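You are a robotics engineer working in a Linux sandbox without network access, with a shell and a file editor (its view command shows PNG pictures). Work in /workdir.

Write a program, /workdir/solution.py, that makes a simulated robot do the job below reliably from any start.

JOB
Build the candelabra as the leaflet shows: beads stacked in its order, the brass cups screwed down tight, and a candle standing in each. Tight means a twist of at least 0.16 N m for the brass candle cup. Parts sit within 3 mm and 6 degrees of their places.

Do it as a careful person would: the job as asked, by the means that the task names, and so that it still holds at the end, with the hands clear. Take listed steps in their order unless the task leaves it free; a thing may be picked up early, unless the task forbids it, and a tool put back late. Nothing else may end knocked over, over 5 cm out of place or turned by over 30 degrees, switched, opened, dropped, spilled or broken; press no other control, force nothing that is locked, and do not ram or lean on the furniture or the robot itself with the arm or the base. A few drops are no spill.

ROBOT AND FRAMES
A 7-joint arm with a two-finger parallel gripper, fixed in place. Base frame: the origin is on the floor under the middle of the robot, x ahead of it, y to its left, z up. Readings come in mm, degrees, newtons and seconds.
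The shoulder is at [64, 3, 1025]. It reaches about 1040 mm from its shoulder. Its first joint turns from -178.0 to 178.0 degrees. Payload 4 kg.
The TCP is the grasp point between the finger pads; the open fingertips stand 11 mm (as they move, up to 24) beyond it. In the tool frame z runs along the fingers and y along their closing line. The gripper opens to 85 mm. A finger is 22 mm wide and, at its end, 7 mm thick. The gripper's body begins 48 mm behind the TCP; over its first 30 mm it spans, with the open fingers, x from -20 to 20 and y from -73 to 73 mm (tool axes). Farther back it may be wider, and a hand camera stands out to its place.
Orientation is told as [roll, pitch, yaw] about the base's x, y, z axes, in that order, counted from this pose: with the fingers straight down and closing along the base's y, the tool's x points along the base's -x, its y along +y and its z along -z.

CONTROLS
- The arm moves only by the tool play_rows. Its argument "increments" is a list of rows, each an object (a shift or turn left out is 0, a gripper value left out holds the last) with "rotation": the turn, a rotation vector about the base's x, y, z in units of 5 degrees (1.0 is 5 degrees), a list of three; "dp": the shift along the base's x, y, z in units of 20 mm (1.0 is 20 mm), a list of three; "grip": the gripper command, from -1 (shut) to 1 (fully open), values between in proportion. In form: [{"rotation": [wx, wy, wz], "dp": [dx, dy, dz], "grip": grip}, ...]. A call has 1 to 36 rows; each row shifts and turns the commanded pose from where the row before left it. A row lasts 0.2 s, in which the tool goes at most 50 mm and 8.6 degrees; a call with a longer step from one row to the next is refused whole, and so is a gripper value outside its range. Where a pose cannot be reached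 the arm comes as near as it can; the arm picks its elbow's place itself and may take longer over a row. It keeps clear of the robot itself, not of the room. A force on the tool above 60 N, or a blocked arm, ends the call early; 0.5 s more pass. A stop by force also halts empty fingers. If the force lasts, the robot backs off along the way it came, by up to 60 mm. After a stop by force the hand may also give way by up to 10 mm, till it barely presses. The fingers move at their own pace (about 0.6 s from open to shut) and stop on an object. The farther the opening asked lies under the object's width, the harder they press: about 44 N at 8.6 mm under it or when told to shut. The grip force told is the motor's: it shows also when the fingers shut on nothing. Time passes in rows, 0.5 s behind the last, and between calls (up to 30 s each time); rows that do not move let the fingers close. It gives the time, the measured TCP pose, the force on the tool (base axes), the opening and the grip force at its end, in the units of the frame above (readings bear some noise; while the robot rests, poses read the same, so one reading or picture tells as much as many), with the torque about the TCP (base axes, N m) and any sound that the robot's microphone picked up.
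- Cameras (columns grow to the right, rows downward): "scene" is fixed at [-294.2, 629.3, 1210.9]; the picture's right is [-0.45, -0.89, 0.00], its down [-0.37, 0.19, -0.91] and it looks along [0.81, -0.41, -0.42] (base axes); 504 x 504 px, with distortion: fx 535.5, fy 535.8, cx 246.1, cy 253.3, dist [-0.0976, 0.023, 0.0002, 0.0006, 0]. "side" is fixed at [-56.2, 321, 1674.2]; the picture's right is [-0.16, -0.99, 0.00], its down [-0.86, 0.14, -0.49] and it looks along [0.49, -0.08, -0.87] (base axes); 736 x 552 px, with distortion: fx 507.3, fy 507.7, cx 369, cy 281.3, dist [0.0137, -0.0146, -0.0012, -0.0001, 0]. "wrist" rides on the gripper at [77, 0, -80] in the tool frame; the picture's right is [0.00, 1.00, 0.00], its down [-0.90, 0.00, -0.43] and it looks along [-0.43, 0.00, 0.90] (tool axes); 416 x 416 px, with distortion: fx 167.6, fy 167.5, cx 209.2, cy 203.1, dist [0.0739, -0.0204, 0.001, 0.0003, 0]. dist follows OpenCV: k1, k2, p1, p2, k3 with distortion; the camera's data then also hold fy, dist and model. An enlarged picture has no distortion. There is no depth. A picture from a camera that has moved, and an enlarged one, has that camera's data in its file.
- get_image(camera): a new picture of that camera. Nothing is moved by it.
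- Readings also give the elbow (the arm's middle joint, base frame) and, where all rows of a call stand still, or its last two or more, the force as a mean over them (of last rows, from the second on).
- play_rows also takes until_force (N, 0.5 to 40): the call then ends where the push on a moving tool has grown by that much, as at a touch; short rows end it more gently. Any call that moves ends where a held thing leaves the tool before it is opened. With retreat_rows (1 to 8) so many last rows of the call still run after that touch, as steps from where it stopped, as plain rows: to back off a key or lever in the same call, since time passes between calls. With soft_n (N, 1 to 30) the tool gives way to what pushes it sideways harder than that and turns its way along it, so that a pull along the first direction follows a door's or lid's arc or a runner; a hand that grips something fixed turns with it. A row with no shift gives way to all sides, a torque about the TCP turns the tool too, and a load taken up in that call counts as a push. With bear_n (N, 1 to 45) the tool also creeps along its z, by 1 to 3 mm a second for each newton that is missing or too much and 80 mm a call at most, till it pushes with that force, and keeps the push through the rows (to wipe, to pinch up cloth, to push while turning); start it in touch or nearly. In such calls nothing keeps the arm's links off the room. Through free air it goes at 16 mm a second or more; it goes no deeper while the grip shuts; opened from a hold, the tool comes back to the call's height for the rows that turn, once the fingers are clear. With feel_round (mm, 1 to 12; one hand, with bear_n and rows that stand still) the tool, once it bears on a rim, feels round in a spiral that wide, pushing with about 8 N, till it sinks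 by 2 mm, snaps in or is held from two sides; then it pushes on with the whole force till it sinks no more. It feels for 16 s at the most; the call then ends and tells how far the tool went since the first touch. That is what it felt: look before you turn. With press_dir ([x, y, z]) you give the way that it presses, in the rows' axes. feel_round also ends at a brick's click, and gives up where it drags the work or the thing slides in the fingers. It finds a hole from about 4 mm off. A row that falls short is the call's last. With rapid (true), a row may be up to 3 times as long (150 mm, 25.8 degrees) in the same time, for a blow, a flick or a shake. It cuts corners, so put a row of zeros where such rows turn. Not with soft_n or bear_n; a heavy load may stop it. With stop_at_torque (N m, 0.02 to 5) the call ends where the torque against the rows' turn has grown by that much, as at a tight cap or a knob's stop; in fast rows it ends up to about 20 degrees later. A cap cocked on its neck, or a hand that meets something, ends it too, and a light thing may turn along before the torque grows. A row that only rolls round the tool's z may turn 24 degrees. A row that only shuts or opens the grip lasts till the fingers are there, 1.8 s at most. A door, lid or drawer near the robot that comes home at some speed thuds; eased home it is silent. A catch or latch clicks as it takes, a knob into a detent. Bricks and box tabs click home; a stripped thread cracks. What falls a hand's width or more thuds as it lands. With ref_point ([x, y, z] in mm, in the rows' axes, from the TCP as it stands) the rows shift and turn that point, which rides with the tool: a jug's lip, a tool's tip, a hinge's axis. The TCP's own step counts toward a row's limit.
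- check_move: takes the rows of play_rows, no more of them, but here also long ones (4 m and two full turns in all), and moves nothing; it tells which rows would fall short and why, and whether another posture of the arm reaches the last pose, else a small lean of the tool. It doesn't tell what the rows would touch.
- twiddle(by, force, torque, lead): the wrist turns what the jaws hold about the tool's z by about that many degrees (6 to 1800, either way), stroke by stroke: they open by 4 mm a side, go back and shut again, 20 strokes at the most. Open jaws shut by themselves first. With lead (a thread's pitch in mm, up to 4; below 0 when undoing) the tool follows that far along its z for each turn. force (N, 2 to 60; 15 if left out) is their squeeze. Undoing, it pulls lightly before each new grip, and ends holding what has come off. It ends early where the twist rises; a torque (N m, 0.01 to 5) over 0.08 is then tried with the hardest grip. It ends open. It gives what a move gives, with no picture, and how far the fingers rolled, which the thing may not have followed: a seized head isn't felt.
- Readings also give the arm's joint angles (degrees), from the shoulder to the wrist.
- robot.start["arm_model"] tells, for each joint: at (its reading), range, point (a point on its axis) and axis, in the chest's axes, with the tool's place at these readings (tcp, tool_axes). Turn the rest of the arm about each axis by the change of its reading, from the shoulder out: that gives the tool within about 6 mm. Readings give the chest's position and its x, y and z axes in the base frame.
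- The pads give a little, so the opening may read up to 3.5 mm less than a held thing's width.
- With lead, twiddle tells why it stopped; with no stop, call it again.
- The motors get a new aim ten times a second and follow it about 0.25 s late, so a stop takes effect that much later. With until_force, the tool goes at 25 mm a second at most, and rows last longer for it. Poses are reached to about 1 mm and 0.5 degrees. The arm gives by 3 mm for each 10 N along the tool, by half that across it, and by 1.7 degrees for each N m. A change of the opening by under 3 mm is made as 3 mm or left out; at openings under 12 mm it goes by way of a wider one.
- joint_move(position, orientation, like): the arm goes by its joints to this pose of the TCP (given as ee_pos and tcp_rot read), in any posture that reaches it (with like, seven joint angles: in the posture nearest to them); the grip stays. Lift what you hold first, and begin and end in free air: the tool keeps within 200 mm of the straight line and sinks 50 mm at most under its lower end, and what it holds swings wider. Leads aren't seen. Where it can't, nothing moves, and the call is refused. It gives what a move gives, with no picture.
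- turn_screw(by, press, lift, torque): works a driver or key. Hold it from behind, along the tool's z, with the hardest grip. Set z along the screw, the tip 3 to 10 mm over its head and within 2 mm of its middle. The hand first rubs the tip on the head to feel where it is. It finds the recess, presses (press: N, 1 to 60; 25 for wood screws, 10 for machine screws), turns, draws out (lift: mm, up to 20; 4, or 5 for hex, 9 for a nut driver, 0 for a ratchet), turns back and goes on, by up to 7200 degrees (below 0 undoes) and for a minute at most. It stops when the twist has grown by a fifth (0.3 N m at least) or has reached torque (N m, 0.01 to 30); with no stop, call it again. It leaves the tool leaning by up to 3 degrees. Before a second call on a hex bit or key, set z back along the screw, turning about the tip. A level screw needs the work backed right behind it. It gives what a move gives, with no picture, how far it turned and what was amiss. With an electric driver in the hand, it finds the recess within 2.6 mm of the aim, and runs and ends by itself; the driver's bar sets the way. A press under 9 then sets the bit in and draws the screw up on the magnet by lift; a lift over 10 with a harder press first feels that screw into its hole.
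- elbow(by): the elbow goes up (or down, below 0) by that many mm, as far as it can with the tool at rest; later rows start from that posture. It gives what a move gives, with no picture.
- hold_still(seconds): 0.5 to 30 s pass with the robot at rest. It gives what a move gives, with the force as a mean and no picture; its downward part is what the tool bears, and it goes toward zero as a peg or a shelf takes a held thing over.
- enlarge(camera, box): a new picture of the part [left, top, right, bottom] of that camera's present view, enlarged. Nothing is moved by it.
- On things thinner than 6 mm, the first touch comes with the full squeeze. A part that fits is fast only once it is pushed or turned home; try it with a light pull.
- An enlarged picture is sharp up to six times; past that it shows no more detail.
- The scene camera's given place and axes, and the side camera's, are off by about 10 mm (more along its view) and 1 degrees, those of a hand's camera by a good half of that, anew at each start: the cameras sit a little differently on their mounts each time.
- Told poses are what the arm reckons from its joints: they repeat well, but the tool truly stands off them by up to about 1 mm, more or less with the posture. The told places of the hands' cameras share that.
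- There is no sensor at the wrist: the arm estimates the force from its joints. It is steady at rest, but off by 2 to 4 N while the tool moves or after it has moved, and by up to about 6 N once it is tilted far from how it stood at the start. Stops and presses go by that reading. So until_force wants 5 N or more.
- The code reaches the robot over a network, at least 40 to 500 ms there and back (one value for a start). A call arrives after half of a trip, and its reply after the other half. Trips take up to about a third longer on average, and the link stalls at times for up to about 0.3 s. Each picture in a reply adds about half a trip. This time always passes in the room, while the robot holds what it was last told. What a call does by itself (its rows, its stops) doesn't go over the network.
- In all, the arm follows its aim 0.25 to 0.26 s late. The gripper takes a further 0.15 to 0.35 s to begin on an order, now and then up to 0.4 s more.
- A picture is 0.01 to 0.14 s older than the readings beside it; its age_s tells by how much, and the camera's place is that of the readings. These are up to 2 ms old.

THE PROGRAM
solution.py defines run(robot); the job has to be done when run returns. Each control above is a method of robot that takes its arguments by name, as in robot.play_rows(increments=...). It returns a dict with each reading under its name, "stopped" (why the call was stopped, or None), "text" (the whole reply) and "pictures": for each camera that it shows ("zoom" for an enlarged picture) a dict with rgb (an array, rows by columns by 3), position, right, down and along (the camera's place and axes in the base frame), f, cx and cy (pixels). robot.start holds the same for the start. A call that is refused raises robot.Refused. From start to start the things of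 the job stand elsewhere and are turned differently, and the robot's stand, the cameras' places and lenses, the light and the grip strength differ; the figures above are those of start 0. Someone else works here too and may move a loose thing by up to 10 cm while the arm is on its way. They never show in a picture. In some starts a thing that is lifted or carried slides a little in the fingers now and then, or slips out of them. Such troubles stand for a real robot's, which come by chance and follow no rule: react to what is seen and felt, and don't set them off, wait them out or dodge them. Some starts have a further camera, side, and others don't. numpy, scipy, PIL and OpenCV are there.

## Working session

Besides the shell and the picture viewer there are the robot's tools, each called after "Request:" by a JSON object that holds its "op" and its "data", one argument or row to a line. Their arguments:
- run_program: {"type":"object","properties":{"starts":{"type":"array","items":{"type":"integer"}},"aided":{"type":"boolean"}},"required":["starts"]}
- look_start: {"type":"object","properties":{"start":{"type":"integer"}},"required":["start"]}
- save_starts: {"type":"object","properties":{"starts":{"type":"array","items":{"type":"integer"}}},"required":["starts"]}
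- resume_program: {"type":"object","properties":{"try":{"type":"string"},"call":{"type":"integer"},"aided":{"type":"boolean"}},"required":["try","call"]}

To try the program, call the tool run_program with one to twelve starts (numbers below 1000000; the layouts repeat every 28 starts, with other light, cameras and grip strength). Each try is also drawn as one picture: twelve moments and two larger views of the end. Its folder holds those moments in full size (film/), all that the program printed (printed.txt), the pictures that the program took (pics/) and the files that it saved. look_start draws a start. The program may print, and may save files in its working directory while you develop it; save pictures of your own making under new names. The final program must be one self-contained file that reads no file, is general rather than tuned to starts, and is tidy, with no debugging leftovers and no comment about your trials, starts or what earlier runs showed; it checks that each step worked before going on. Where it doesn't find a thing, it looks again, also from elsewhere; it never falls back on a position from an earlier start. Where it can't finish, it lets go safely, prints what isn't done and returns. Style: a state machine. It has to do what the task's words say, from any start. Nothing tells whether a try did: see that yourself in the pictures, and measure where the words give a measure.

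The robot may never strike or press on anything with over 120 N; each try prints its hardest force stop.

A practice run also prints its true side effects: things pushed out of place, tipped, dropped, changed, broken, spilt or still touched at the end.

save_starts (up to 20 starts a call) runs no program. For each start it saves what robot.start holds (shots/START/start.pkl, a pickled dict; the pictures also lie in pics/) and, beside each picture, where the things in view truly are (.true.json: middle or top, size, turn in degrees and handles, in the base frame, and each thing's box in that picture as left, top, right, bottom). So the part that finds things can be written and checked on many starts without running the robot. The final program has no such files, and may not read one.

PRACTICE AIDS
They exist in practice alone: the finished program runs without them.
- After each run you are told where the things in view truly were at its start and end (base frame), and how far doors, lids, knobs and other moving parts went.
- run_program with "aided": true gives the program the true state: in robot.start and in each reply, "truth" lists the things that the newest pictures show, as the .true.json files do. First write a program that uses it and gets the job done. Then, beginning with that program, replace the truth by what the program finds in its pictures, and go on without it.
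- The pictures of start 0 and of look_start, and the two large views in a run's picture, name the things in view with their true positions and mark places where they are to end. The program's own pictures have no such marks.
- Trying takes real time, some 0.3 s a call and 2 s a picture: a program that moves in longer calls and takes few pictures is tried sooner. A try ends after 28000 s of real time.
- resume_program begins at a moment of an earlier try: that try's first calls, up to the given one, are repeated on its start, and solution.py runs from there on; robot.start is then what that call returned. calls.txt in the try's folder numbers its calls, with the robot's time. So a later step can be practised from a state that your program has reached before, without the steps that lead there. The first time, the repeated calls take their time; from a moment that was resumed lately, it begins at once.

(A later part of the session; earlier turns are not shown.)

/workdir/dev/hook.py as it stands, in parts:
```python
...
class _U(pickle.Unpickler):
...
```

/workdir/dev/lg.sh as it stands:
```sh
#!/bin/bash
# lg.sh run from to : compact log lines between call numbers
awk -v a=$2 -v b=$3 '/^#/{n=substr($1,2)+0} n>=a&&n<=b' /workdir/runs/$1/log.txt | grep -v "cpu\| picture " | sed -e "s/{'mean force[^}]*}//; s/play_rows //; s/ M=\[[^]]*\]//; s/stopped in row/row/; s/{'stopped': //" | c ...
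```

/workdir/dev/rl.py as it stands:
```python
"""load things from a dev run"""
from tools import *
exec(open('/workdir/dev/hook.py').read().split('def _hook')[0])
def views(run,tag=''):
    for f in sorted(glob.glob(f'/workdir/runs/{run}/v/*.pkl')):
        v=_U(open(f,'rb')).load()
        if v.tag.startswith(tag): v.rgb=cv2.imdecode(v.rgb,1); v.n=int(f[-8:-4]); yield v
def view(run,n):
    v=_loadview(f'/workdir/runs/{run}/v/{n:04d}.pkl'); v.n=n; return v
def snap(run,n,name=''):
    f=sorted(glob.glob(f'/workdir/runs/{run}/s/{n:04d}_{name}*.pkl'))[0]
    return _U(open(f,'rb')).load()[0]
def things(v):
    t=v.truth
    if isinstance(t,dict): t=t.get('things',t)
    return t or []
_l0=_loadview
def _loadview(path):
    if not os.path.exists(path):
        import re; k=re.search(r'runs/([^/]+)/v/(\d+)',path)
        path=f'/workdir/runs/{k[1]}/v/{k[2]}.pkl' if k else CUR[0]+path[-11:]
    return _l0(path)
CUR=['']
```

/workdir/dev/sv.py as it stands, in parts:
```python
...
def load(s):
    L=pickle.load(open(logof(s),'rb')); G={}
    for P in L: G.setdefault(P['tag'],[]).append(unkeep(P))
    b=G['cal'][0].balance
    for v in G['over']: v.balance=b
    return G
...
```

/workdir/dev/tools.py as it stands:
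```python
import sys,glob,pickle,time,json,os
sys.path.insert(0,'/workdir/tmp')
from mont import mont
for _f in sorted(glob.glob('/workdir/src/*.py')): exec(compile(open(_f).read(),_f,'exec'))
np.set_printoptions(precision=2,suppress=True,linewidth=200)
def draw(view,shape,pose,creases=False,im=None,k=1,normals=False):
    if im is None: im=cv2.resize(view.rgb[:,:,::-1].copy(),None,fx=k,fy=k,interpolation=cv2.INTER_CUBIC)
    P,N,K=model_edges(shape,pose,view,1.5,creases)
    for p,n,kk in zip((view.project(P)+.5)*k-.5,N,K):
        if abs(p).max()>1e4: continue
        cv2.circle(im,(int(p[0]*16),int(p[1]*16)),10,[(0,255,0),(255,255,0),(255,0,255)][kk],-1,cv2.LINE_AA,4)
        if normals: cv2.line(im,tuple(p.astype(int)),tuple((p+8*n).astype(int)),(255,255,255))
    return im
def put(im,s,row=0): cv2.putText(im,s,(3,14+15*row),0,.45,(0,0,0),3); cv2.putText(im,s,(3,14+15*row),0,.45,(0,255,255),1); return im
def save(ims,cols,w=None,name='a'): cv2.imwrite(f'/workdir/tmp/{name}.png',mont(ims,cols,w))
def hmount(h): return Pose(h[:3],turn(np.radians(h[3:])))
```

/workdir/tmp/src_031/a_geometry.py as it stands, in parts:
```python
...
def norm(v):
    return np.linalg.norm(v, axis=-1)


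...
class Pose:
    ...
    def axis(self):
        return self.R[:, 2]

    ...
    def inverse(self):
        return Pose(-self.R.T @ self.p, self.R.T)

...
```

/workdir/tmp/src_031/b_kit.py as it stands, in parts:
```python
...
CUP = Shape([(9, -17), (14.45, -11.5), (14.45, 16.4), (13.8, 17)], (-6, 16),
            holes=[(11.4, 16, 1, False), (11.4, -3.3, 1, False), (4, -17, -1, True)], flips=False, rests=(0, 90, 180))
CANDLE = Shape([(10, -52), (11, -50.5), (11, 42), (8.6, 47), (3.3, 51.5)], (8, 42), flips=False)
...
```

```bash
cd /workdir; sed -n 75,301p src/j_plan.py
```

```text
@dataclass
class Grasp:
    cost: float
    part: Pose        # the part where it lies
    skew: Pose        # how the closing pads will turn it
    hold: Pose        # the tool in the part's frame
    opening: float


def variants(shape, pose, flips=False):
    """The poses that look the same as this one; the first of a round part's has its x axis level."""
    count = shape.sides or 24
    if not shape.sides and abs(pose.axis[2]) < np.cos(5 * DEG):
        pose = pose @ Pose(R=turn(UP * (azimuth(pose.R[2]) - np.pi / 2)))
    ends = [np.eye(3)] + [turn(X_AXIS * np.pi)] * (flips and shape.flips)
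    return [pose @ Pose(R=end @ turn(UP * 2 * np.pi * k / count)) for end in ends for k in range(count)]


def firmness(shape, hold):
    """How well the pads cover the part's grip band, from 0 to 1."""
    low, high = shape.grip_band
    x, _, z = hold.local(spaced(low, high, 0.5)[:, None] * UP).T
    tip = fingertip(shape.width)
    margin = np.min([11 - abs(x), tip - z, z - tip + 38], 0)
    return min(1.0, ramp(margin, 0.5, 4).mean() * max(1.0, (high - low) / 24))


@functools.lru_cache
def holds(shape):
    """The ways to hold a part across its bore, as (cost, tool in the part's frame), the best first.

    At each lean, a poorer hold is kept only if its fingertips stay higher, with the part standing or lying.
    """
    tip, found = fingertip(shape.width), []
    body = hand_boxes(shape.width)[:, 8:]
    for lean in range(-80, 91, 10) if shape.flips else range(-170, 181, 10):
        R, options, kept = tool_rotation(np.pi / 2, lean * DEG), [], []
        for depth, aside in itertools.product((1.5, 2.2, 3, 4.5, 6.3, 8.3, 11, 13, 18), (0, -4, 4, -7, 7, -9, 9)):
            hold = Pose(UP * np.mean(shape.grip_band) - R @ [aside, 0, tip - depth], R)
            firm = firmness(shape, hold)
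            if firm > 0.3 and box_distance(hold.local(shape.skin), *body) > 3:
                options.append((4 * (1 - firm) + abs(aside) / 8 + depth / 40, hold))
        for cost, hold in sorted(options, key=lambda pair: pair[0]):
            sunk = (hold.apply([[-11, 0, tip], [11, 0, tip]])[:, 1:] * np.sign(hold.axis[1:].round(3))).max(0)
            if not any((other < sunk + 0.6).all() for other in kept):
                kept.append(sunk)
                found.append((cost + min(abs(lean), 70) / (20 if lean > 0 else 16), hold))
    return sorted(found, key=lambda pair: pair[0])


def standoff(shape):
    """How far the open hand backs away from a part to be clear of it."""
    return 22 + 1.2 * shape.size


def awkwardness(arm, tool, gap):
    """The cost of a small gap, a stretched arm and a rolled wrist."""
    joints = arm.posture(tool)
    return 3 * ramp(gap, 12, 0) ** 2 + 2 * ramp(joints[3], 45 * DEG, 15 * DEG) ** 2 + 0.1 * joints[6] ** 2


def best_placing(arm, room, shape, hold, site):
    """The best way to bring a part that is held like this to the site, or None."""
    top = max(site.entry + HOVER, standoff(shape))
    most_drop = max(site.entry - 16, 0) if shape in BEADS.values() else 0
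    best = None
    for seat in site.poses:
        tool = seat @ hold
        if not (arm.reaches(tool) and arm.reaches(tool.shifted(site.up * top))
                and room.clearance(tool.shifted(site.up * most_drop), shape.width + RELEASE) >= 1.0):
            continue
        drop, gaps = np.inf, []
        for height in np.r_[spaced(top, 6, 8), 3, 1, 0]:
            gap = room.gripping(tool.shifted(site.up * height), shape.width, shape.width + RELEASE)
            if gap < 1.0 or gap < LEAST_GAP and height > 3:
                break
            drop, gaps = height, gaps + [gap]
        if drop > most_drop:
            continue
        cost, stroke = drop / 70 + awkwardness(arm, tool, min(gaps[:max(1, len(gaps) // 2)])), 0.0
        if shape is CUP and site.entry:
            stroke = free_stroke(arm, room, tool, seat)
            if stroke < 60 * DEG:
                continue
            cost += 5 / stroke
        if best is None or cost < best.cost:
            best = Placing(cost, seat, drop, stroke)
    return best


def free_stroke(arm, room, tool, seat):
    """How far the hand can turn clockwise round a cup from this pose."""
    stroke = 0.0
    while stroke < 225 * DEG:
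        turned = tool.spun(seat, -stroke - 15 * DEG)
        if (not (arm.reaches(turned) and arm.reaches(turned.shifted(seat.axis * 30)))
                or room.clearance(turned, CUP.width + RELEASE + 2) < 5):
            break
        stroke += 15 * DEG
    return stroke


def approach(arm, room, shape, tool, width, opening):
    """The least clearance on the way in to a grasp, in the grasp and on lifting; 0 if it is out of reach."""
    way_in = [tool.shifted(-tool.axis * share * standoff(shape)) for share in (0.4, 1)]
    if tool.axis[2] > -0.3 or not all(map(arm.reaches, (tool, way_in[-1], tool.shifted(UP * 40)))):
        return 0.0
    gap = room.gripping(tool, width, opening)
    if gap < LEAST_GAP:
        return gap
    return min([gap] + [room.clearance(place, opening) for place in way_in + [tool.shifted(UP * 25)]])


def best_pick(arm, room, shape, pose, hold):
    """The best way to take hold like this of a part that lies at pose, or None."""
    best = None
    for variant, degrees in itertools.product(variants(shape, pose, True), (0, -4, 4, -8, 8) if shape.sides else [0]):
        skew = Pose(R=turn(Y_AXIS * degrees * DEG))
        tool = variant @ skew @ hold
        for spare, cost in ((16, 0.0), (8, 1.5)):
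            gap = approach(arm, room, shape, tool, shape.width, shape.width + spare)
            if gap >= LEAST_GAP:
                cost += awkwardness(arm, tool, gap) + 1 + tool.axis[2] + abs(degrees) / 2
                if best is None or cost < best.cost:
                    best = Grasp(cost, variant, skew, hold, shape.width + spare)
                break
    return best


def plan_grasp(arm, room, shape, pose, sites):
    """The first of the sites that a part can be brought to, and the best of the first few grasps for it; or None."""
    pick = functools.cache(functools.partial(best_pick, arm, room, shape, pose))
    for site in sites:
        best, to_beat, count = None, np.inf, 0
        for cost, hold in holds(shape):
            if cost + 1.0 >= to_beat or count >= 6:
                break
            if site.entry and hold.axis[2] > -0.3:
                continue
            grasp = pick(hold)
            placing = grasp and cost + grasp.cost < to_beat and best_placing(arm, room, shape, hold, site)
            if placing:
                count += 1
                if cost + grasp.cost + placing.cost < to_beat:
                    best, to_beat = grasp, cost + grasp.cost + placing.cost
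        if best:
            return site, best
    return None


def rough_grasp(arm, room, shape, pose):
    """The tool pose and the opening for taking a part across whatever side the jaws can get at, or None."""
    corners, options = pose.apply(shape.corners), []
    for way, lean, depth in itertools.product(range(0, 360, 10), range(-60, 61, 10), (8, 3)):
        R = tool_rotation(way * DEG, lean * DEG)
        across = (corners - pose.p) @ R[:, 1]
        width, left, right = (np.ptp(corners @ turn(UP * off * DEG) @ R[:, 1]) for off in (0, -5, 5))
        width = np.ceil(width)
        if width > 65:
            continue
        tool = Pose(pose.p + R @ [0, (across.min() + across.max()) / 2, depth - fingertip(width)], R)
        tool = room.off_the_floor(tool, width, 1.5)
        if tool.local(pose.p)[2] < fingertip(width) and abs(tool.local(pose.p)[0]) < 10:
            gap = approach(arm, room, shape, tool, width, width + 12)
            if gap >= LEAST_GAP:
                cost = awkwardness(arm, tool, gap) + width / 4 + abs(left - right) + abs(lean) / 30 - depth / 10
                options.append((cost, tool, width + 12))
    return min(options, key=lambda option: option[0])[1:] if options else None


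def hemmed_in(arm, world, part, stacks):
    """Whether a part that can be taken now couldn't be once these points, the stacks on the rods, are there."""
    def within_grasp():
        return any(best_pick(arm, room, part.shape, part.pose, hold) for _, hold in holds(part.shape))

    room = Room(world, part)
    present, room.points = room.points, np.concatenate([room.points, *stacks])
    if within_grasp():
        return False
    room.points = present
    return within_grasp() or bool(rough_grasp(arm, room, part.shape, part.pose))


def spare_spots(arm, room):
    """Two free and handy points on the mat."""
    spots = room.world.mat.apply(grid(spaced(-320, 320, 20), spaced(-120, 120, 20), [0]))
    free = np.array([norm(room.points[::3, :2] - spot[:2]).min() for spot in spots])
    merit = np.minimum(free, 60 + free / 2) - 0.25 * abs(norm((spots - arm.shoulder)[:, :2]) - 560)
    first = spots[np.argmax(merit)]
    return first, spots[np.argmax(merit - 1000 * (norm(spots - first) < 200))]


def spare_drop(arm, room, load, opening):
    """The tool pose that sets a held load on a spare spot, leaning as it does now if that is handy."""
    spot, options = spare_spots(arm, room)[0], []
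    for (cost, leaning), way in itertools.product(((0, arm.aim.R), (2, TOOL_DOWN)), range(0, 360, 30)):
        R = turn(UP * way * DEG) @ leaning
        tool = Pose(spot - UP * (load @ R[2]).min(), R)
        if arm.reaches(tool) and arm.reaches(tool.shifted(UP * 60)):
            options.append((cost + awkwardness(arm, tool, room.clearance(tool.shifted(UP * 8), opening)), tool))
    if not options:
        raise Trouble("there is no place to put it down")
    return min(options, key=lambda option: option[0])[1]


def spare_sites(arm, room, shape):
    """Sites on the spare spots, the best first: standing, tilted so that it falls upright, or lying handily."""
    def resting(spot, tilt):
        turns = [turn(UP * way * DEG) @ turn(Y_AXIS * tilt * DEG) for way in range(0, 360, 30)]
        return [Pose(spot - UP * (shape.corners @ R[2]).min(), R) for R in turns]

    def site(poses):
        return Site([pose @ Pose(R=turn(UP * spin)) for pose in poses for spin in (np.pi / 2, -np.pi / 2)], UP)

    spots = spare_spots(arm, room)
    for spot in spots:
        yield Site(variants(shape, Pose(spot - UP * shape.bottom)), UP)
    standing, lying = (35, 125) if shape is CONE else (0, 90)
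    if standing:
        for spot in spots:
            yield site(resting(spot, standing))
    halfway = [hold for _, hold in holds(shape)
               if abs(angle_between(hold.axis, -UP) / DEG - (standing + lying) / 2) < 11][:12]
    for spot in spots:
        yield site([pose for pose in resting(spot, lying)
                    if any(best_pick(arm, room, shape, pose, hold) for hold in halfway)])
```

```bash
cd /workdir; cat > dev/t40.py <<'E'
from rl import *
from rl import _U
run='035_start103'; CUR[0]='/workdir/runs/'+run
ims=[]
for n,m in ((1092,1093),(1099,1100),(1106,1107),(1120,1121),(1148,1149)):
    try: v=view(run,n)
    except Exception as e: v=view(run,n-1)
    job=snap(run,m,'stand')
    pose=v.tool@job.hold.inverse()
    print(n, 'arm.tool - view.tool',job.arm.tool.p-v.tool.p, 'hold',job.hold.p, np.degrees(np.arctan2(job.hold.axis[1],-job.hold.axis[2])), job.hold.axis)
    im=draw(v,CANDLE,pose)
    seat=job.steps[12].seat(job.world.base)
    im=draw(v,CUP,seat,im=im)
    ims.append(put(im,str(n)))
ims.append(view(run,1092).rgb[:,:,::-1].copy())
save(ims,3,560)
E
cd dev && python t40.py
```

```text
1092 arm.tool - view.tool [0.83 0.3  3.59] hold [-0.31 -8.57 34.44] 38.38303095194563 [-0.    0.62 -0.78]
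1099 arm.tool - view.tool [0.78 0.37 3.9 ] hold [-0.35 -8.8  34.61] 36.38321217246342 [-0.01  0.59 -0.81]
1106 arm.tool - view.tool [ 1.07 -0.04  5.2 ] hold [-0.47 -9.01 34.42] 34.93353140608537 [-0.02  0.57 -0.82]
1120 arm.tool - view.tool [0.91 0.44 5.3 ] hold [-0.37 -8.86 35.23] 35.04689989732503 [-0.02  0.57 -0.82]
1148 arm.tool - view.tool [0.63 0.12 4.89] hold [-0.38 -8.99 34.86] 34.7459997309315 [-0.03  0.57 -0.82]
```

View /workdir/tmp/a.png

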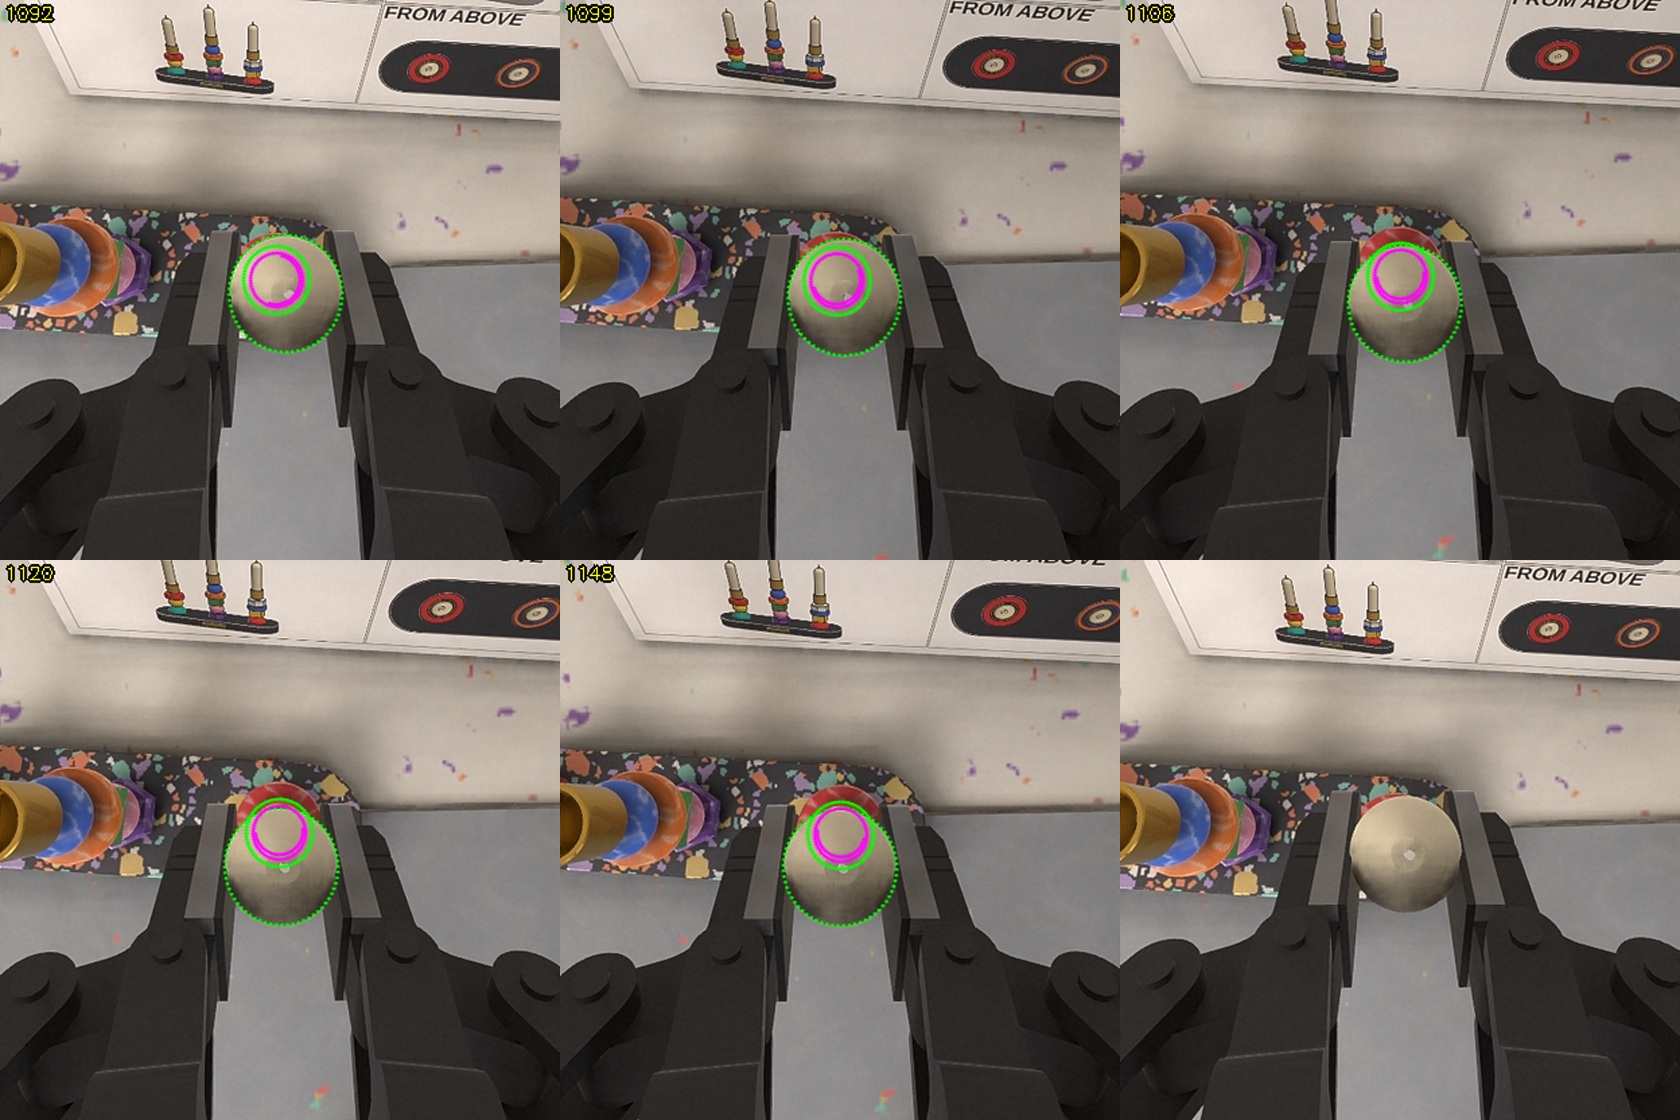

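```bash
cd /workdir; cat > dev/t41.py <<'E'
from rl import *
from rl import _U
import re,collections
res=collections.defaultdict(list)
for d in sorted(glob.glob('/workdir/runs/'+sys.argv[1])):
    run=d.split('/')[-1]; last=None; own=[]
    for line in open(d+'/log.txt'):
        m=re.match(r'#(\d+) (\w+) .*?p=(\[.*?\])',line)
        if m: last=np.array(eval(m[3])); continue
        m=re.match(r'#(\d+) picture (\w+)',line)
        if m and last is not None:
            v=_U(open(f'{d}/v/{int(m[1]):04d}.pkl','rb')).load()
            e=norm(v.tool.p-last); res[m[2]].append(e); own.append(e); last=v.tool.p
    print(run,len(own),np.percentile(own,[50,90,99,100]).round(2))
for k,v in res.items(): v=np.array(v); print(k,len(v),np.percentile(v,[50,90,99,100]).round(2),(v>1).mean().round(2),(v>2).mean().round(2))
E
cd dev && python t41.py '035_*'; cd ..; grep -h "\. grasp" runs/03[35]_*/log.txt -B1 | grep -A1 "pick candle" | grep grasp | awk '{print $4}' | sort -n | uniq -c
```

```text
035_start100 143 [0.4  0.85 2.37 3.15]
035_start101 132 [0.34 0.87 2.09 2.35]
035_start103 156 [0.58 3.48 5.32 5.39]
035_start104 187 [0.32 0.85 1.53 2.38]
035_start86 134 [0.41 0.91 1.46 2.25]
035_start88 142 [0.35 0.77 1.48 1.91]
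035_start91 157 [0.39 0.81 1.25 1.35]
035_start92 141 [0.4  0.97 2.49 3.67]
035_start93 132 [0.4  0.8  1.66 1.89]
035_start95 137 [0.32 0.78 1.56 1.67]
035_start96 134 [0.35 0.82 1.24 1.49]
035_start97 139 [0.39 1.04 3.92 4.76]
survey 374 [0.3  0.8  1.41 2.38] 0.04 0.0
calibrate 66 [0.61 1.16 2.21 3.27] 0.18 0.02
look 426 [0.44 0.95 2.16 2.62] 0.09 0.01
pick 207 [0.42 0.89 1.31 1.87] 0.06 0.0
carry 444 [0.33 1.39 5.03 5.39] 0.14 0.06
check 199 [0.41 0.72 1.39 1.41] 0.05 0.0
inspect 11 [0.41 1.05 1.05 1.05] 0.18 0.0
haul 1 [0.65 0.65 0.65 0.65] 0.0 0.0
search 6 [0.42 1.09 1.61 1.67] 0.17 0.0
     33 0.0
     26 10.0
      7 20.0
      4 40.0
      1 50.0
      1 70.0
      1 80.0
```

```bash
cd /workdir; grep -h "stopped\|doesn\|isn't\|moved\|jams\|slipped\|closed" runs/035_*/printed.txt | grep -v "leaflet\|candle on the short rod: it stopped -\?0" | cut -c1-130; echo; grep -n "!!!" runs/035_start91/log.txt
```

```text
[291] thread, white hexagon on the medium rod: it stopped 3.1 mm into its way in
[182] thread, red disc on the short rod: it stopped 3.1 mm into its way in
[89] pick, red cone on the medium rod: it has been moved
[93] look, red cone on the medium rod: it has been moved
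[72] thread, teal cone on the short rod: it stopped 2.1 mm into its way in
[109] pick, red cone on the medium rod: it has been moved
[113] look, red cone on the medium rod: it has been moved
[213] thread, red disc on the short rod: it stopped 3.2 mm into its way in
[220] thread, red disc on the short rod: it stopped 3.3 mm into its way in
[227] thread, red disc on the short rod: it stopped 3.8 mm into its way in
[234] thread, red disc on the short rod: it stopped 2.3 mm into its way in
[360] pick, cup on the short rod: stopped in row 3: the held thing left the tool; the commanded pose is now the measured one
[129] pick, pink ball on the tall rod: it has been moved
[133] look, pink ball on the tall rod: it has been moved
[304] look, cup on the short rod: it isn't where it was
[73] carry, purple hexagon on the tall rod: stopped in row 5: the held thing left the tool; the commanded pose is now the measured
[266] thread, white hexagon on the medium rod: it stopped 2.5 mm into its way in
[68] pick, purple hexagon on the tall rod: it has been moved
[72] look, purple hexagon on the tall rod: it has been moved
[304] look, cup on the short rod: it has been moved

128:!!! it stopped 2.1 mm into its way in
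211:!!! it has been moved
223:!!! it has been moved
428:!!! it stopped 3.2 mm into its way in
445:!!! it stopped 3.3 mm into its way in
462:!!! it stopped 3.8 mm into its way in
479:!!! it stopped 2.3 mm into its way in
740:!!! stopped in row 3: the held thing left the tool; the commanded pose is now the measured one
```

```bash
cd /workdir; dev/lg.sh 035_start91 198 246 175; dev/lg.sh 035_start91 64 82 175
```

```text
#198 13 t=408.4 p=[574.3, 186.7, 882.7] r=[0.0, -0.2, -159.9] F=[-0.6, -2.0, 1.4] w=85.2 g=0.0 q=[6, 44, -26, 78, 20, 63, -14]  
#200 5 t=410.9 p=[504.9, 218.0, 852.7] r=[28.8, 25.6, -153.2] F=[1.6, -1.2, -0.1] w=85.2 g=0.0 q=[63, 37, 23, 114, 53, 28, -73]  
  . stock red disc 0.96 84.8 [581.17 189.07 756.31] [-0.  0.  1.]
  . stock blue ball 0.96 70.07 [653.73 182.63 762.21] [ 0.01 -0.01  1.  ]
  . stock cup 0.88 57.45 [504.9  229.71 765.54] [ 0.01 -0.    1.  ]
  . stock orange disc 0.92 55.79 [658.84 267.   756.1 ] [0.09 0.04 1.  ]
--- pick red disc on the short rod (call 201, t 410.9)
  . grasp 0.85 0.0 [ 0.    0.   15.47] 23.0
#202 6 t=418.1 p=[581.1, 188.8, 822.3] r=[0.1, 0.2, -162.4] F=[0.2, -1.5, 1.9] w=62.3 g=0.1 q=[8, 48, -22, 80, 20, 55, -17]  
  . confirm 0.83 [581.07 188.99 756.44] [-0.1  -0.08  0.13  0.5   0.14  0.  ]
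#204 1 t=419.5 p=[580.9, 188.4, 822.0] r=[-0.4, 0.1, -162.4] F=[-0.5, -0.4, 1.6] w=62.3 g=0.1 q=[8, 48, -22, 80, 19, 55, -16]  
#205 13 t=422.8 p=[580.3, 188.1, 771.7] r=[-0.3, 0.1, -162.4] F=[0.0, -0.7, 2.2] w=62.3 g=0.1 q=[8, 52, -20, 82, 21, 49, -17]  {'until_force': 9.0}
#206 1 t=424.7 p=[580.5, 187.7, 772.2] r=[-0.5, 0.1, -162.4] F=[-0.3, -1.2, 2.4] w=45.6 g=27.8 q=[8, 52, -20, 82, 20, 49, -17]  
#207 3 t=426.1 p=[580.8, 188.3, 807.8] r=[-0.4, 0.2, -162.4] F=[-0.1, -0.4, -0.1] w=45.6 g=27.5 q=[8, 49, -21, 81, 19, 53, -16]  
--- carry red disc on the short rod (call 207, t 426.1)
#208 10 t=429.1 p=[651.7, 67.0, 900.0] r=[0.1, 0.1, 179.5] F=[-0.4, 0.0, 1.8] w=45.6 g=28.2 q=[-2, 47, -18, 64, 14, 70, -16]  
  . held 59 0.71 [-0.5  0.  -0.6  0.6] 69 0.73 [-0.1  0.  -1.3  1.4] 69 0.73 [-0.2  0.  -1.1  1.3] 72 0.73 [-0.   0.  -1.4  2.3]
  . base [ 0.04 -0.    0.06 -0.01 -0.   -0.01]
--- thread red disc on the short rod (call 210, t 429.1)
#211 2 t=431.4 p=[651.8, 67.3, 883.7] r=[-0.3, -0.5, 179.5] F=[0.1, 0.2, 1.4] w=45.3 g=27.5 q=[-2, 48, -18, 65, 14, 69, -16]  
#212 1 t=432.4 p=[652.0, 67.6, 884.4] r=[-0.3, -0.5, 180.0] F=[0.4, 0.2, 0.6] w=45.3 g=27.3 q=[-2, 48, -18, 65, 14, 69, -15]  
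#213 10 t=435.3 p=[652.0, 67.7, 876.8] r=[-0.3, -0.5, -180.0] F=[-0.2, -0.8, 0.4] w=45.3 g=27.5 q=[-2, 49, -18, 65, 14, 68, -15] 'row 10: the force on the tool changed by as m
  . entered 3.22
!!! it stopped 3.2 mm into its way in
--- recover red disc on the short rod (call 213, t 435.3)
#214 2 t=436.5 p=[652.1, 68.5, 906.5] r=[0.1, -0.7, 179.6] F=[0.4, -1.4, 0.9] w=45.3 g=28.1 q=[-2, 47, -18, 62, 14, 73, -15]  
--- carry red disc on the short rod (call 214, t 436.5)
#215 1 t=437.7 p=[652.0, 68.0, 900.1] r=[0.1, -0.6, 179.6] F=[0.2, 0.0, 2.2] w=45.3 g=27.7 q=[-2, 48, -18, 63, 14, 72, -15]  
  . held 63 0.72 [-0.2 -0.2 -0.3  0.4] 68 0.73 [ 0.1 -0.2 -0.6  0.7] 70 0.75 [ 0.2 -0.2 -0.8  0.9] 71 0.76 [ 0.4 -0.2 -1.1  1.6]
  . base [ 0.02  0.19  0.2  -0.03 -0.01 -0.01]
--- thread red disc on the short rod (call 217, t 437.7)
#218 2 t=440.1 p=[651.5, 68.4, 883.3] r=[0.1, -0.9, 179.7] F=[-0.3, -0.9, 1.3] w=45.3 g=27.3 q=[-2, 49, -18, 64, 14, 70, -16]  
#219 1 t=441.1 p=[652.7, 67.8, 884.6] r=[-0.1, -1.3, 179.6] F=[-0.8, -0.4, 0.9] w=45.3 g=27.8 q=[-2, 49, -18, 63, 14, 71, -15]  
#220 10 t=443.9 p=[652.4, 68.1, 876.8] r=[0.0, -1.2, 179.7] F=[-2.8, -1.0, 6.3] w=45.3 g=27.7 q=[-2, 50, -18, 64, 14, 70, -15]  {'until_force': 6.0}
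  . entered 3.29
!!! it stopped 3.3 mm into its way in
--- recover red disc on the short rod (call 220, t 443.9)
#221 2 t=445.1 p=[651.6, 68.9, 907.8] r=[-0.1, -1.2, 179.7] F=[0.0, -0.7, -0.9] w=45.3 g=27.8 q=[-2, 48, -18, 62, 13, 74, -15]  
--- carry red disc on the short rod (call 221, t 445.1)
#222 1 t=446.2 p=[651.6, 68.7, 900.4] r=[0.0, -1.3, 179.7] F=[0.1, 0.3, 1.1] w=45.3 g=27.9 q=[-2, 48, -18, 62, 13, 73, -15]  
  . held 61 0.7 [ 0.6 -0.1  0.3  0.3] 55 0.61 [ 0.2 -0.1  0.8 -0.1] 71 0.75 [ 1.4 -0.1 -0.4  0.7] 72 0.75 [ 1.5 -0.1 -0.5  1.1]
  . base [ 0.17 -0.05  0.17 -0.01 -0.01 -0.02]
--- thread red disc on the short rod (call 224, t 446.2)
#225 2 t=448.7 p=[652.5, 66.8, 884.1] r=[0.0, -1.2, 179.7] F=[0.6, -1.4, 2.1] w=45.3 g=28.1 q=[-2, 49, -17, 64, 14, 71, -15]  
#226 1 t=449.7 p=[653.1, 65.8, 884.6] r=[-0.1, -1.2, 179.7] F=[0.8, -0.5, 1.0] w=45.3 g=27.7 q=[-2, 49, -17, 63, 14, 71, -15]  
#227 10 t=452.6 p=[652.6, 67.0, 876.5] r=[0.0, -1.3, 179.7] F=[-0.3, -0.3, 1.0] w=45.3 g=27.1 q=[-2, 49, -17, 64, 14, 70, -15] 'row 10: the force on the tool changed by as muc
  . entered 3.81
!!! it stopped 3.8 mm into its way in
--- recover red disc on the short rod (call 227, t 452.6)
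#228 2 t=453.8 p=[653.2, 67.0, 907.9] r=[-0.7, -1.0, 179.7] F=[-0.2, -0.7, 0.0] w=45.3 g=27.8 q=[-2, 48, -18, 62, 12, 73, -14]  
--- carry red disc on the short rod (call 228, t 453.8)
#229 1 t=455.0 p=[653.2, 66.7, 900.7] r=[-0.4, -1.0, 179.7] F=[-0.5, -1.1, 0.6] w=45.3 g=27.5 q=[-2, 48, -17, 62, 13, 72, -14]  
  . held 38 0.55 [ 0.2 -0.2 -0.2 -1.4] 41 0.59 [ 0.2 -0.2 -0.4 -1.4] 63 0.74 [ 1.5 -0.4 -1.8 -0.9] 65 0.73 [ 1.4 -0.4 -1.6 -1.8]
  . base [ 0.26 -0.01  0.05 -0.01  0.   -0.01]
--- thread red disc on the short rod (call 231, t 455.0)
#232 2 t=457.6 p=[652.9, 69.2, 883.5] r=[0.1, -0.1, 179.7] F=[-0.5, -0.5, 0.8] w=45.3 g=27.6 q=[-1, 48, -17, 65, 13, 69, -15]  
#233 1 t=458.5 p=[652.7, 69.3, 883.2] r=[0.0, -0.1, 179.7] F=[-0.5, -0.5, 0.8] w=45.3 g=27.4 q=[-1, 48, -17, 65, 13, 69, -15]  
#234 10 t=461.1 p=[652.2, 68.5, 876.6] r=[0.1, -0.2, 179.7] F=[0.0, -1.2, 1.7] w=45.3 g=27.3 q=[-1, 48, -17, 66, 13, 68, -15] 'row 9: the force on the tool changed by as much 
  . entered 2.33
!!! it stopped 2.3 mm into its way in
--- recover red disc on the short rod (call 234, t 461.1)
#235 2 t=462.3 p=[651.9, 69.9, 906.4] r=[0.0, -0.1, 179.7] F=[-0.4, 0.5, 0.5] w=45.3 g=27.8 q=[-1, 47, -17, 63, 13, 72, -15]  
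--- carry red disc on the short rod (call 235, t 462.3)
#236 1 t=463.5 p=[651.7, 68.7, 898.9] r=[0.1, -0.1, 179.7] F=[0.1, -1.4, 1.0] w=45.3 g=27.5 q=[-1, 47, -17, 64, 13, 71, -15]  
  . held 70 0.75 [ 0.1 -0.3  0.  -0.5] 69 0.75 [ 0.  -0.2  0.1 -0.5] 69 0.74 [ 0.2 -0.3 -0.1 -0.4] 69 0.74 [ 0.  -0.2  0.1 -0.9]
  . base [-0.05  0.11  0.03 -0.01 -0.   -0.04]
--- thread red disc on the short rod (call 238, t 463.5)
#239 2 t=465.9 p=[649.0, 68.0, 883.1] r=[0.1, -0.1, 179.7] F=[-0.1, -0.9, 1.2] w=45.3 g=27.3 q=[-1, 48, -16, 66, 13, 68, -15]  
#240 1 t=466.9 p=[649.1, 68.0, 882.4] r=[0.1, -0.1, 179.7] F=[0.4, -0.1, 1.6] w=45.3 g=27.2 q=[-1, 48, -16, 66, 13, 68, -15]  
#241 10 t=469.7 p=[650.0, 67.7, 872.4] r=[-0.1, 0.5, -179.8] F=[2.0, 1.2, 3.7] w=45.3 g=27.2 q=[-2, 48, -16, 68, 13, 66, -15]  {'until_force': 6.0}
  . entered 6.53
#242 4 t=471.2 p=[650.4, 67.8, 857.1] r=[-0.4, 0.1, 179.7] F=[2.2, -0.7, 3.0] w=45.3 g=27.5 q=[-2, 49, -16, 68, 13, 64, -15]  {'until_force': 8.0}
--- let_go red disc on the short rod (call 242, t 471.2)
#243 1 t=472.4 p=[649.0, 68.5, 856.1] r=[-0.4, 0.1, 179.7] F=[-0.2, -0.1, 2.4] w=57.4 g=0.2 q=[-2, 49, -16, 69, 13, 64, -15]  
#244 2 t=473.5 p=[649.9, 68.8, 906.0] r=[-0.4, 0.2, 179.7] F=[1.5, -0.3, -0.3] w=57.4 g=0.0 q=[-1, 46, -16, 64, 12, 71, -14]  
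--- check red disc on the short rod (call 244, t 473.5)
  . seated 0.93 [-0.15 -0.14  0.88 -0.02  0.   -0.  ]
--- choose red disc on the short rod (call 245, t 473.5)
--- look green cube on the tall rod (call 245, t 473.5)
#246 18 t=478.9 p=[424.6, -428.9, 889.3] r=[0.0, 0.0, 176.2] F=[0.4, -1.1, 1.2] w=85.2 g=0.0 q=[-57, 43, -14, 74, 11, 64, 38]  
#64 13 t=161.9 p=[589.6, -275.6, 772.7] r=[0.0, 0.5, 148.0] F=[-0.6, -1.5, 1.0] w=60.5 g=0.0 q=[-16, 56, 24, 73, -24, 56, 12]  {'until_force': 9.0}
#65 1 t=164.0 p=[590.0, -275.4, 772.7] r=[0.0, 0.5, 148.0] F=[0.6, -1.3, 2.0] w=42.8 g=28.0 q=[-15, 56, 24, 73, -24, 56, 12]  
#66 3 t=165.5 p=[590.1, -274.8, 808.3] r=[0.0, 0.6, 148.0] F=[-0.6, -0.3, -0.2] w=42.8 g=27.6 q=[-14, 53, 26, 72, -24, 60, 12]  
--- carry teal cone on the short rod (call 66, t 165.5)
#67 17 t=170.1 p=[651.1, 68.3, 899.4] r=[-0.2, 0.1, 179.4] F=[-0.1, -1.5, 1.9] w=42.8 g=27.8 q=[16, 46, 21, 66, -16, 71, 3]  
  . held 63 0.78 [-0.3  0.2 -0.2  0.3] 62 0.78 [-0.1  0.2 -0.5  0.1] 64 0.79 [-0.4  0.2 -0.1  0.1] 64 0.79 [-0.4  0.2 -0.1  0. ]
  . base [ 0.    0.23 -0.15 -0.04 -0.02  0.01]
--- thread teal cone on the short rod (call 69, t 170.1)
#70 2 t=172.5 p=[651.2, 67.9, 882.4] r=[0.0, -0.4, 180.0] F=[-0.1, 0.3, 1.2] w=42.8 g=27.1 q=[16, 48, 20, 66, -16, 69, 4]  
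#71 1 t=173.5 p=[653.1, 68.2, 883.0] r=[0.6, -0.2, 179.4] F=[-1.1, -1.2, 0.9] w=42.8 g=28.1 q=[17, 48, 21, 66, -16, 69, 3]  
#72 10 t=176.2 p=[652.9, 68.2, 876.8] r=[0.5, -0.2, 179.4] F=[-0.9, -1.1, 2.0] w=42.8 g=27.5 q=[16, 48, 21, 66, -16, 68, 3] 'row 10: the force on the tool changed by as much a
  . entered 2.09
!!! it stopped 2.1 mm into its way in
--- recover teal cone on the short rod (call 72, t 176.2)
#73 1 t=177.1 p=[651.5, 68.1, 899.1] r=[-0.1, -0.1, 180.0] F=[1.0, -1.1, 0.2] w=42.8 g=27.6 q=[16, 46, 20, 65, -16, 71, 4]  
--- carry teal cone on the short rod (call 73, t 177.1)
#74 1 t=178.4 p=[651.6, 68.1, 898.9] r=[-0.1, 0.0, 180.0] F=[1.0, -1.1, 0.5] w=42.8 g=27.6 q=[16, 46, 20, 65, -16, 71, 4]  
  . held 64 0.78 [-0.1 -0.1 -0.  -0.1] 65 0.79 [-0.  -0.1 -0.2 -0.2] 64 0.78 [-0.2 -0.1 -0.  -0.2] 65 0.79 [-0.2 -0.1 -0.1 -0.6]
  . base [-0.17  0.22 -0.15 -0.05 -0.03  0.01]
--- thread teal cone on the short rod (call 76, t 178.4)
#77 2 t=180.9 p=[652.0, 68.0, 883.0] r=[-0.1, 0.0, 180.0] F=[0.5, -0.4, 2.0] w=42.8 g=28.0 q=[16, 47, 20, 67, -16, 69, 4]  
#78 1 t=181.9 p=[651.5, 69.3, 882.8] r=[0.1, -0.5, 179.5] F=[-0.4, -1.4, 1.0] w=42.8 g=27.6 q=[16, 48, 20, 66, -16, 70, 3]  
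#79 10 t=184.6 p=[652.1, 68.8, 871.6] r=[0.1, -0.5, 179.5] F=[-1.3, -1.2, 1.6] w=42.8 g=27.8 q=[16, 48, 20, 67, -16, 68, 3]  {'until_force': 6.0}
  . entered 7.41
#80 11 t=187.6 p=[651.7, 68.3, 817.8] r=[-0.1, -0.1, 179.5] F=[-0.5, -0.1, 1.3] w=42.8 g=28.4 q=[16, 52, 19, 71, -17, 60, 4]  {'until_force': 8.0}
--- let_go teal cone on the short rod (call 80, t 187.6)
#81 1 t=188.9 p=[651.7, 68.3, 818.1] r=[-0.1, -0.1, 179.5] F=[-0.6, 0.0, 1.8] w=55.2 g=0.0 q=[16, 52, 19, 71, -17, 60, 4]  
#82 4 t=190.5 p=[652.0, 68.3, 899.1] r=[0.1, -0.4, 180.0] F=[0.1, -0.5, 1.0] w=54.9 g=0.1 q=[16, 47, 19, 65, -15, 71, 3]  
--- check teal cone on the short rod (call 82, t 190.5)
```

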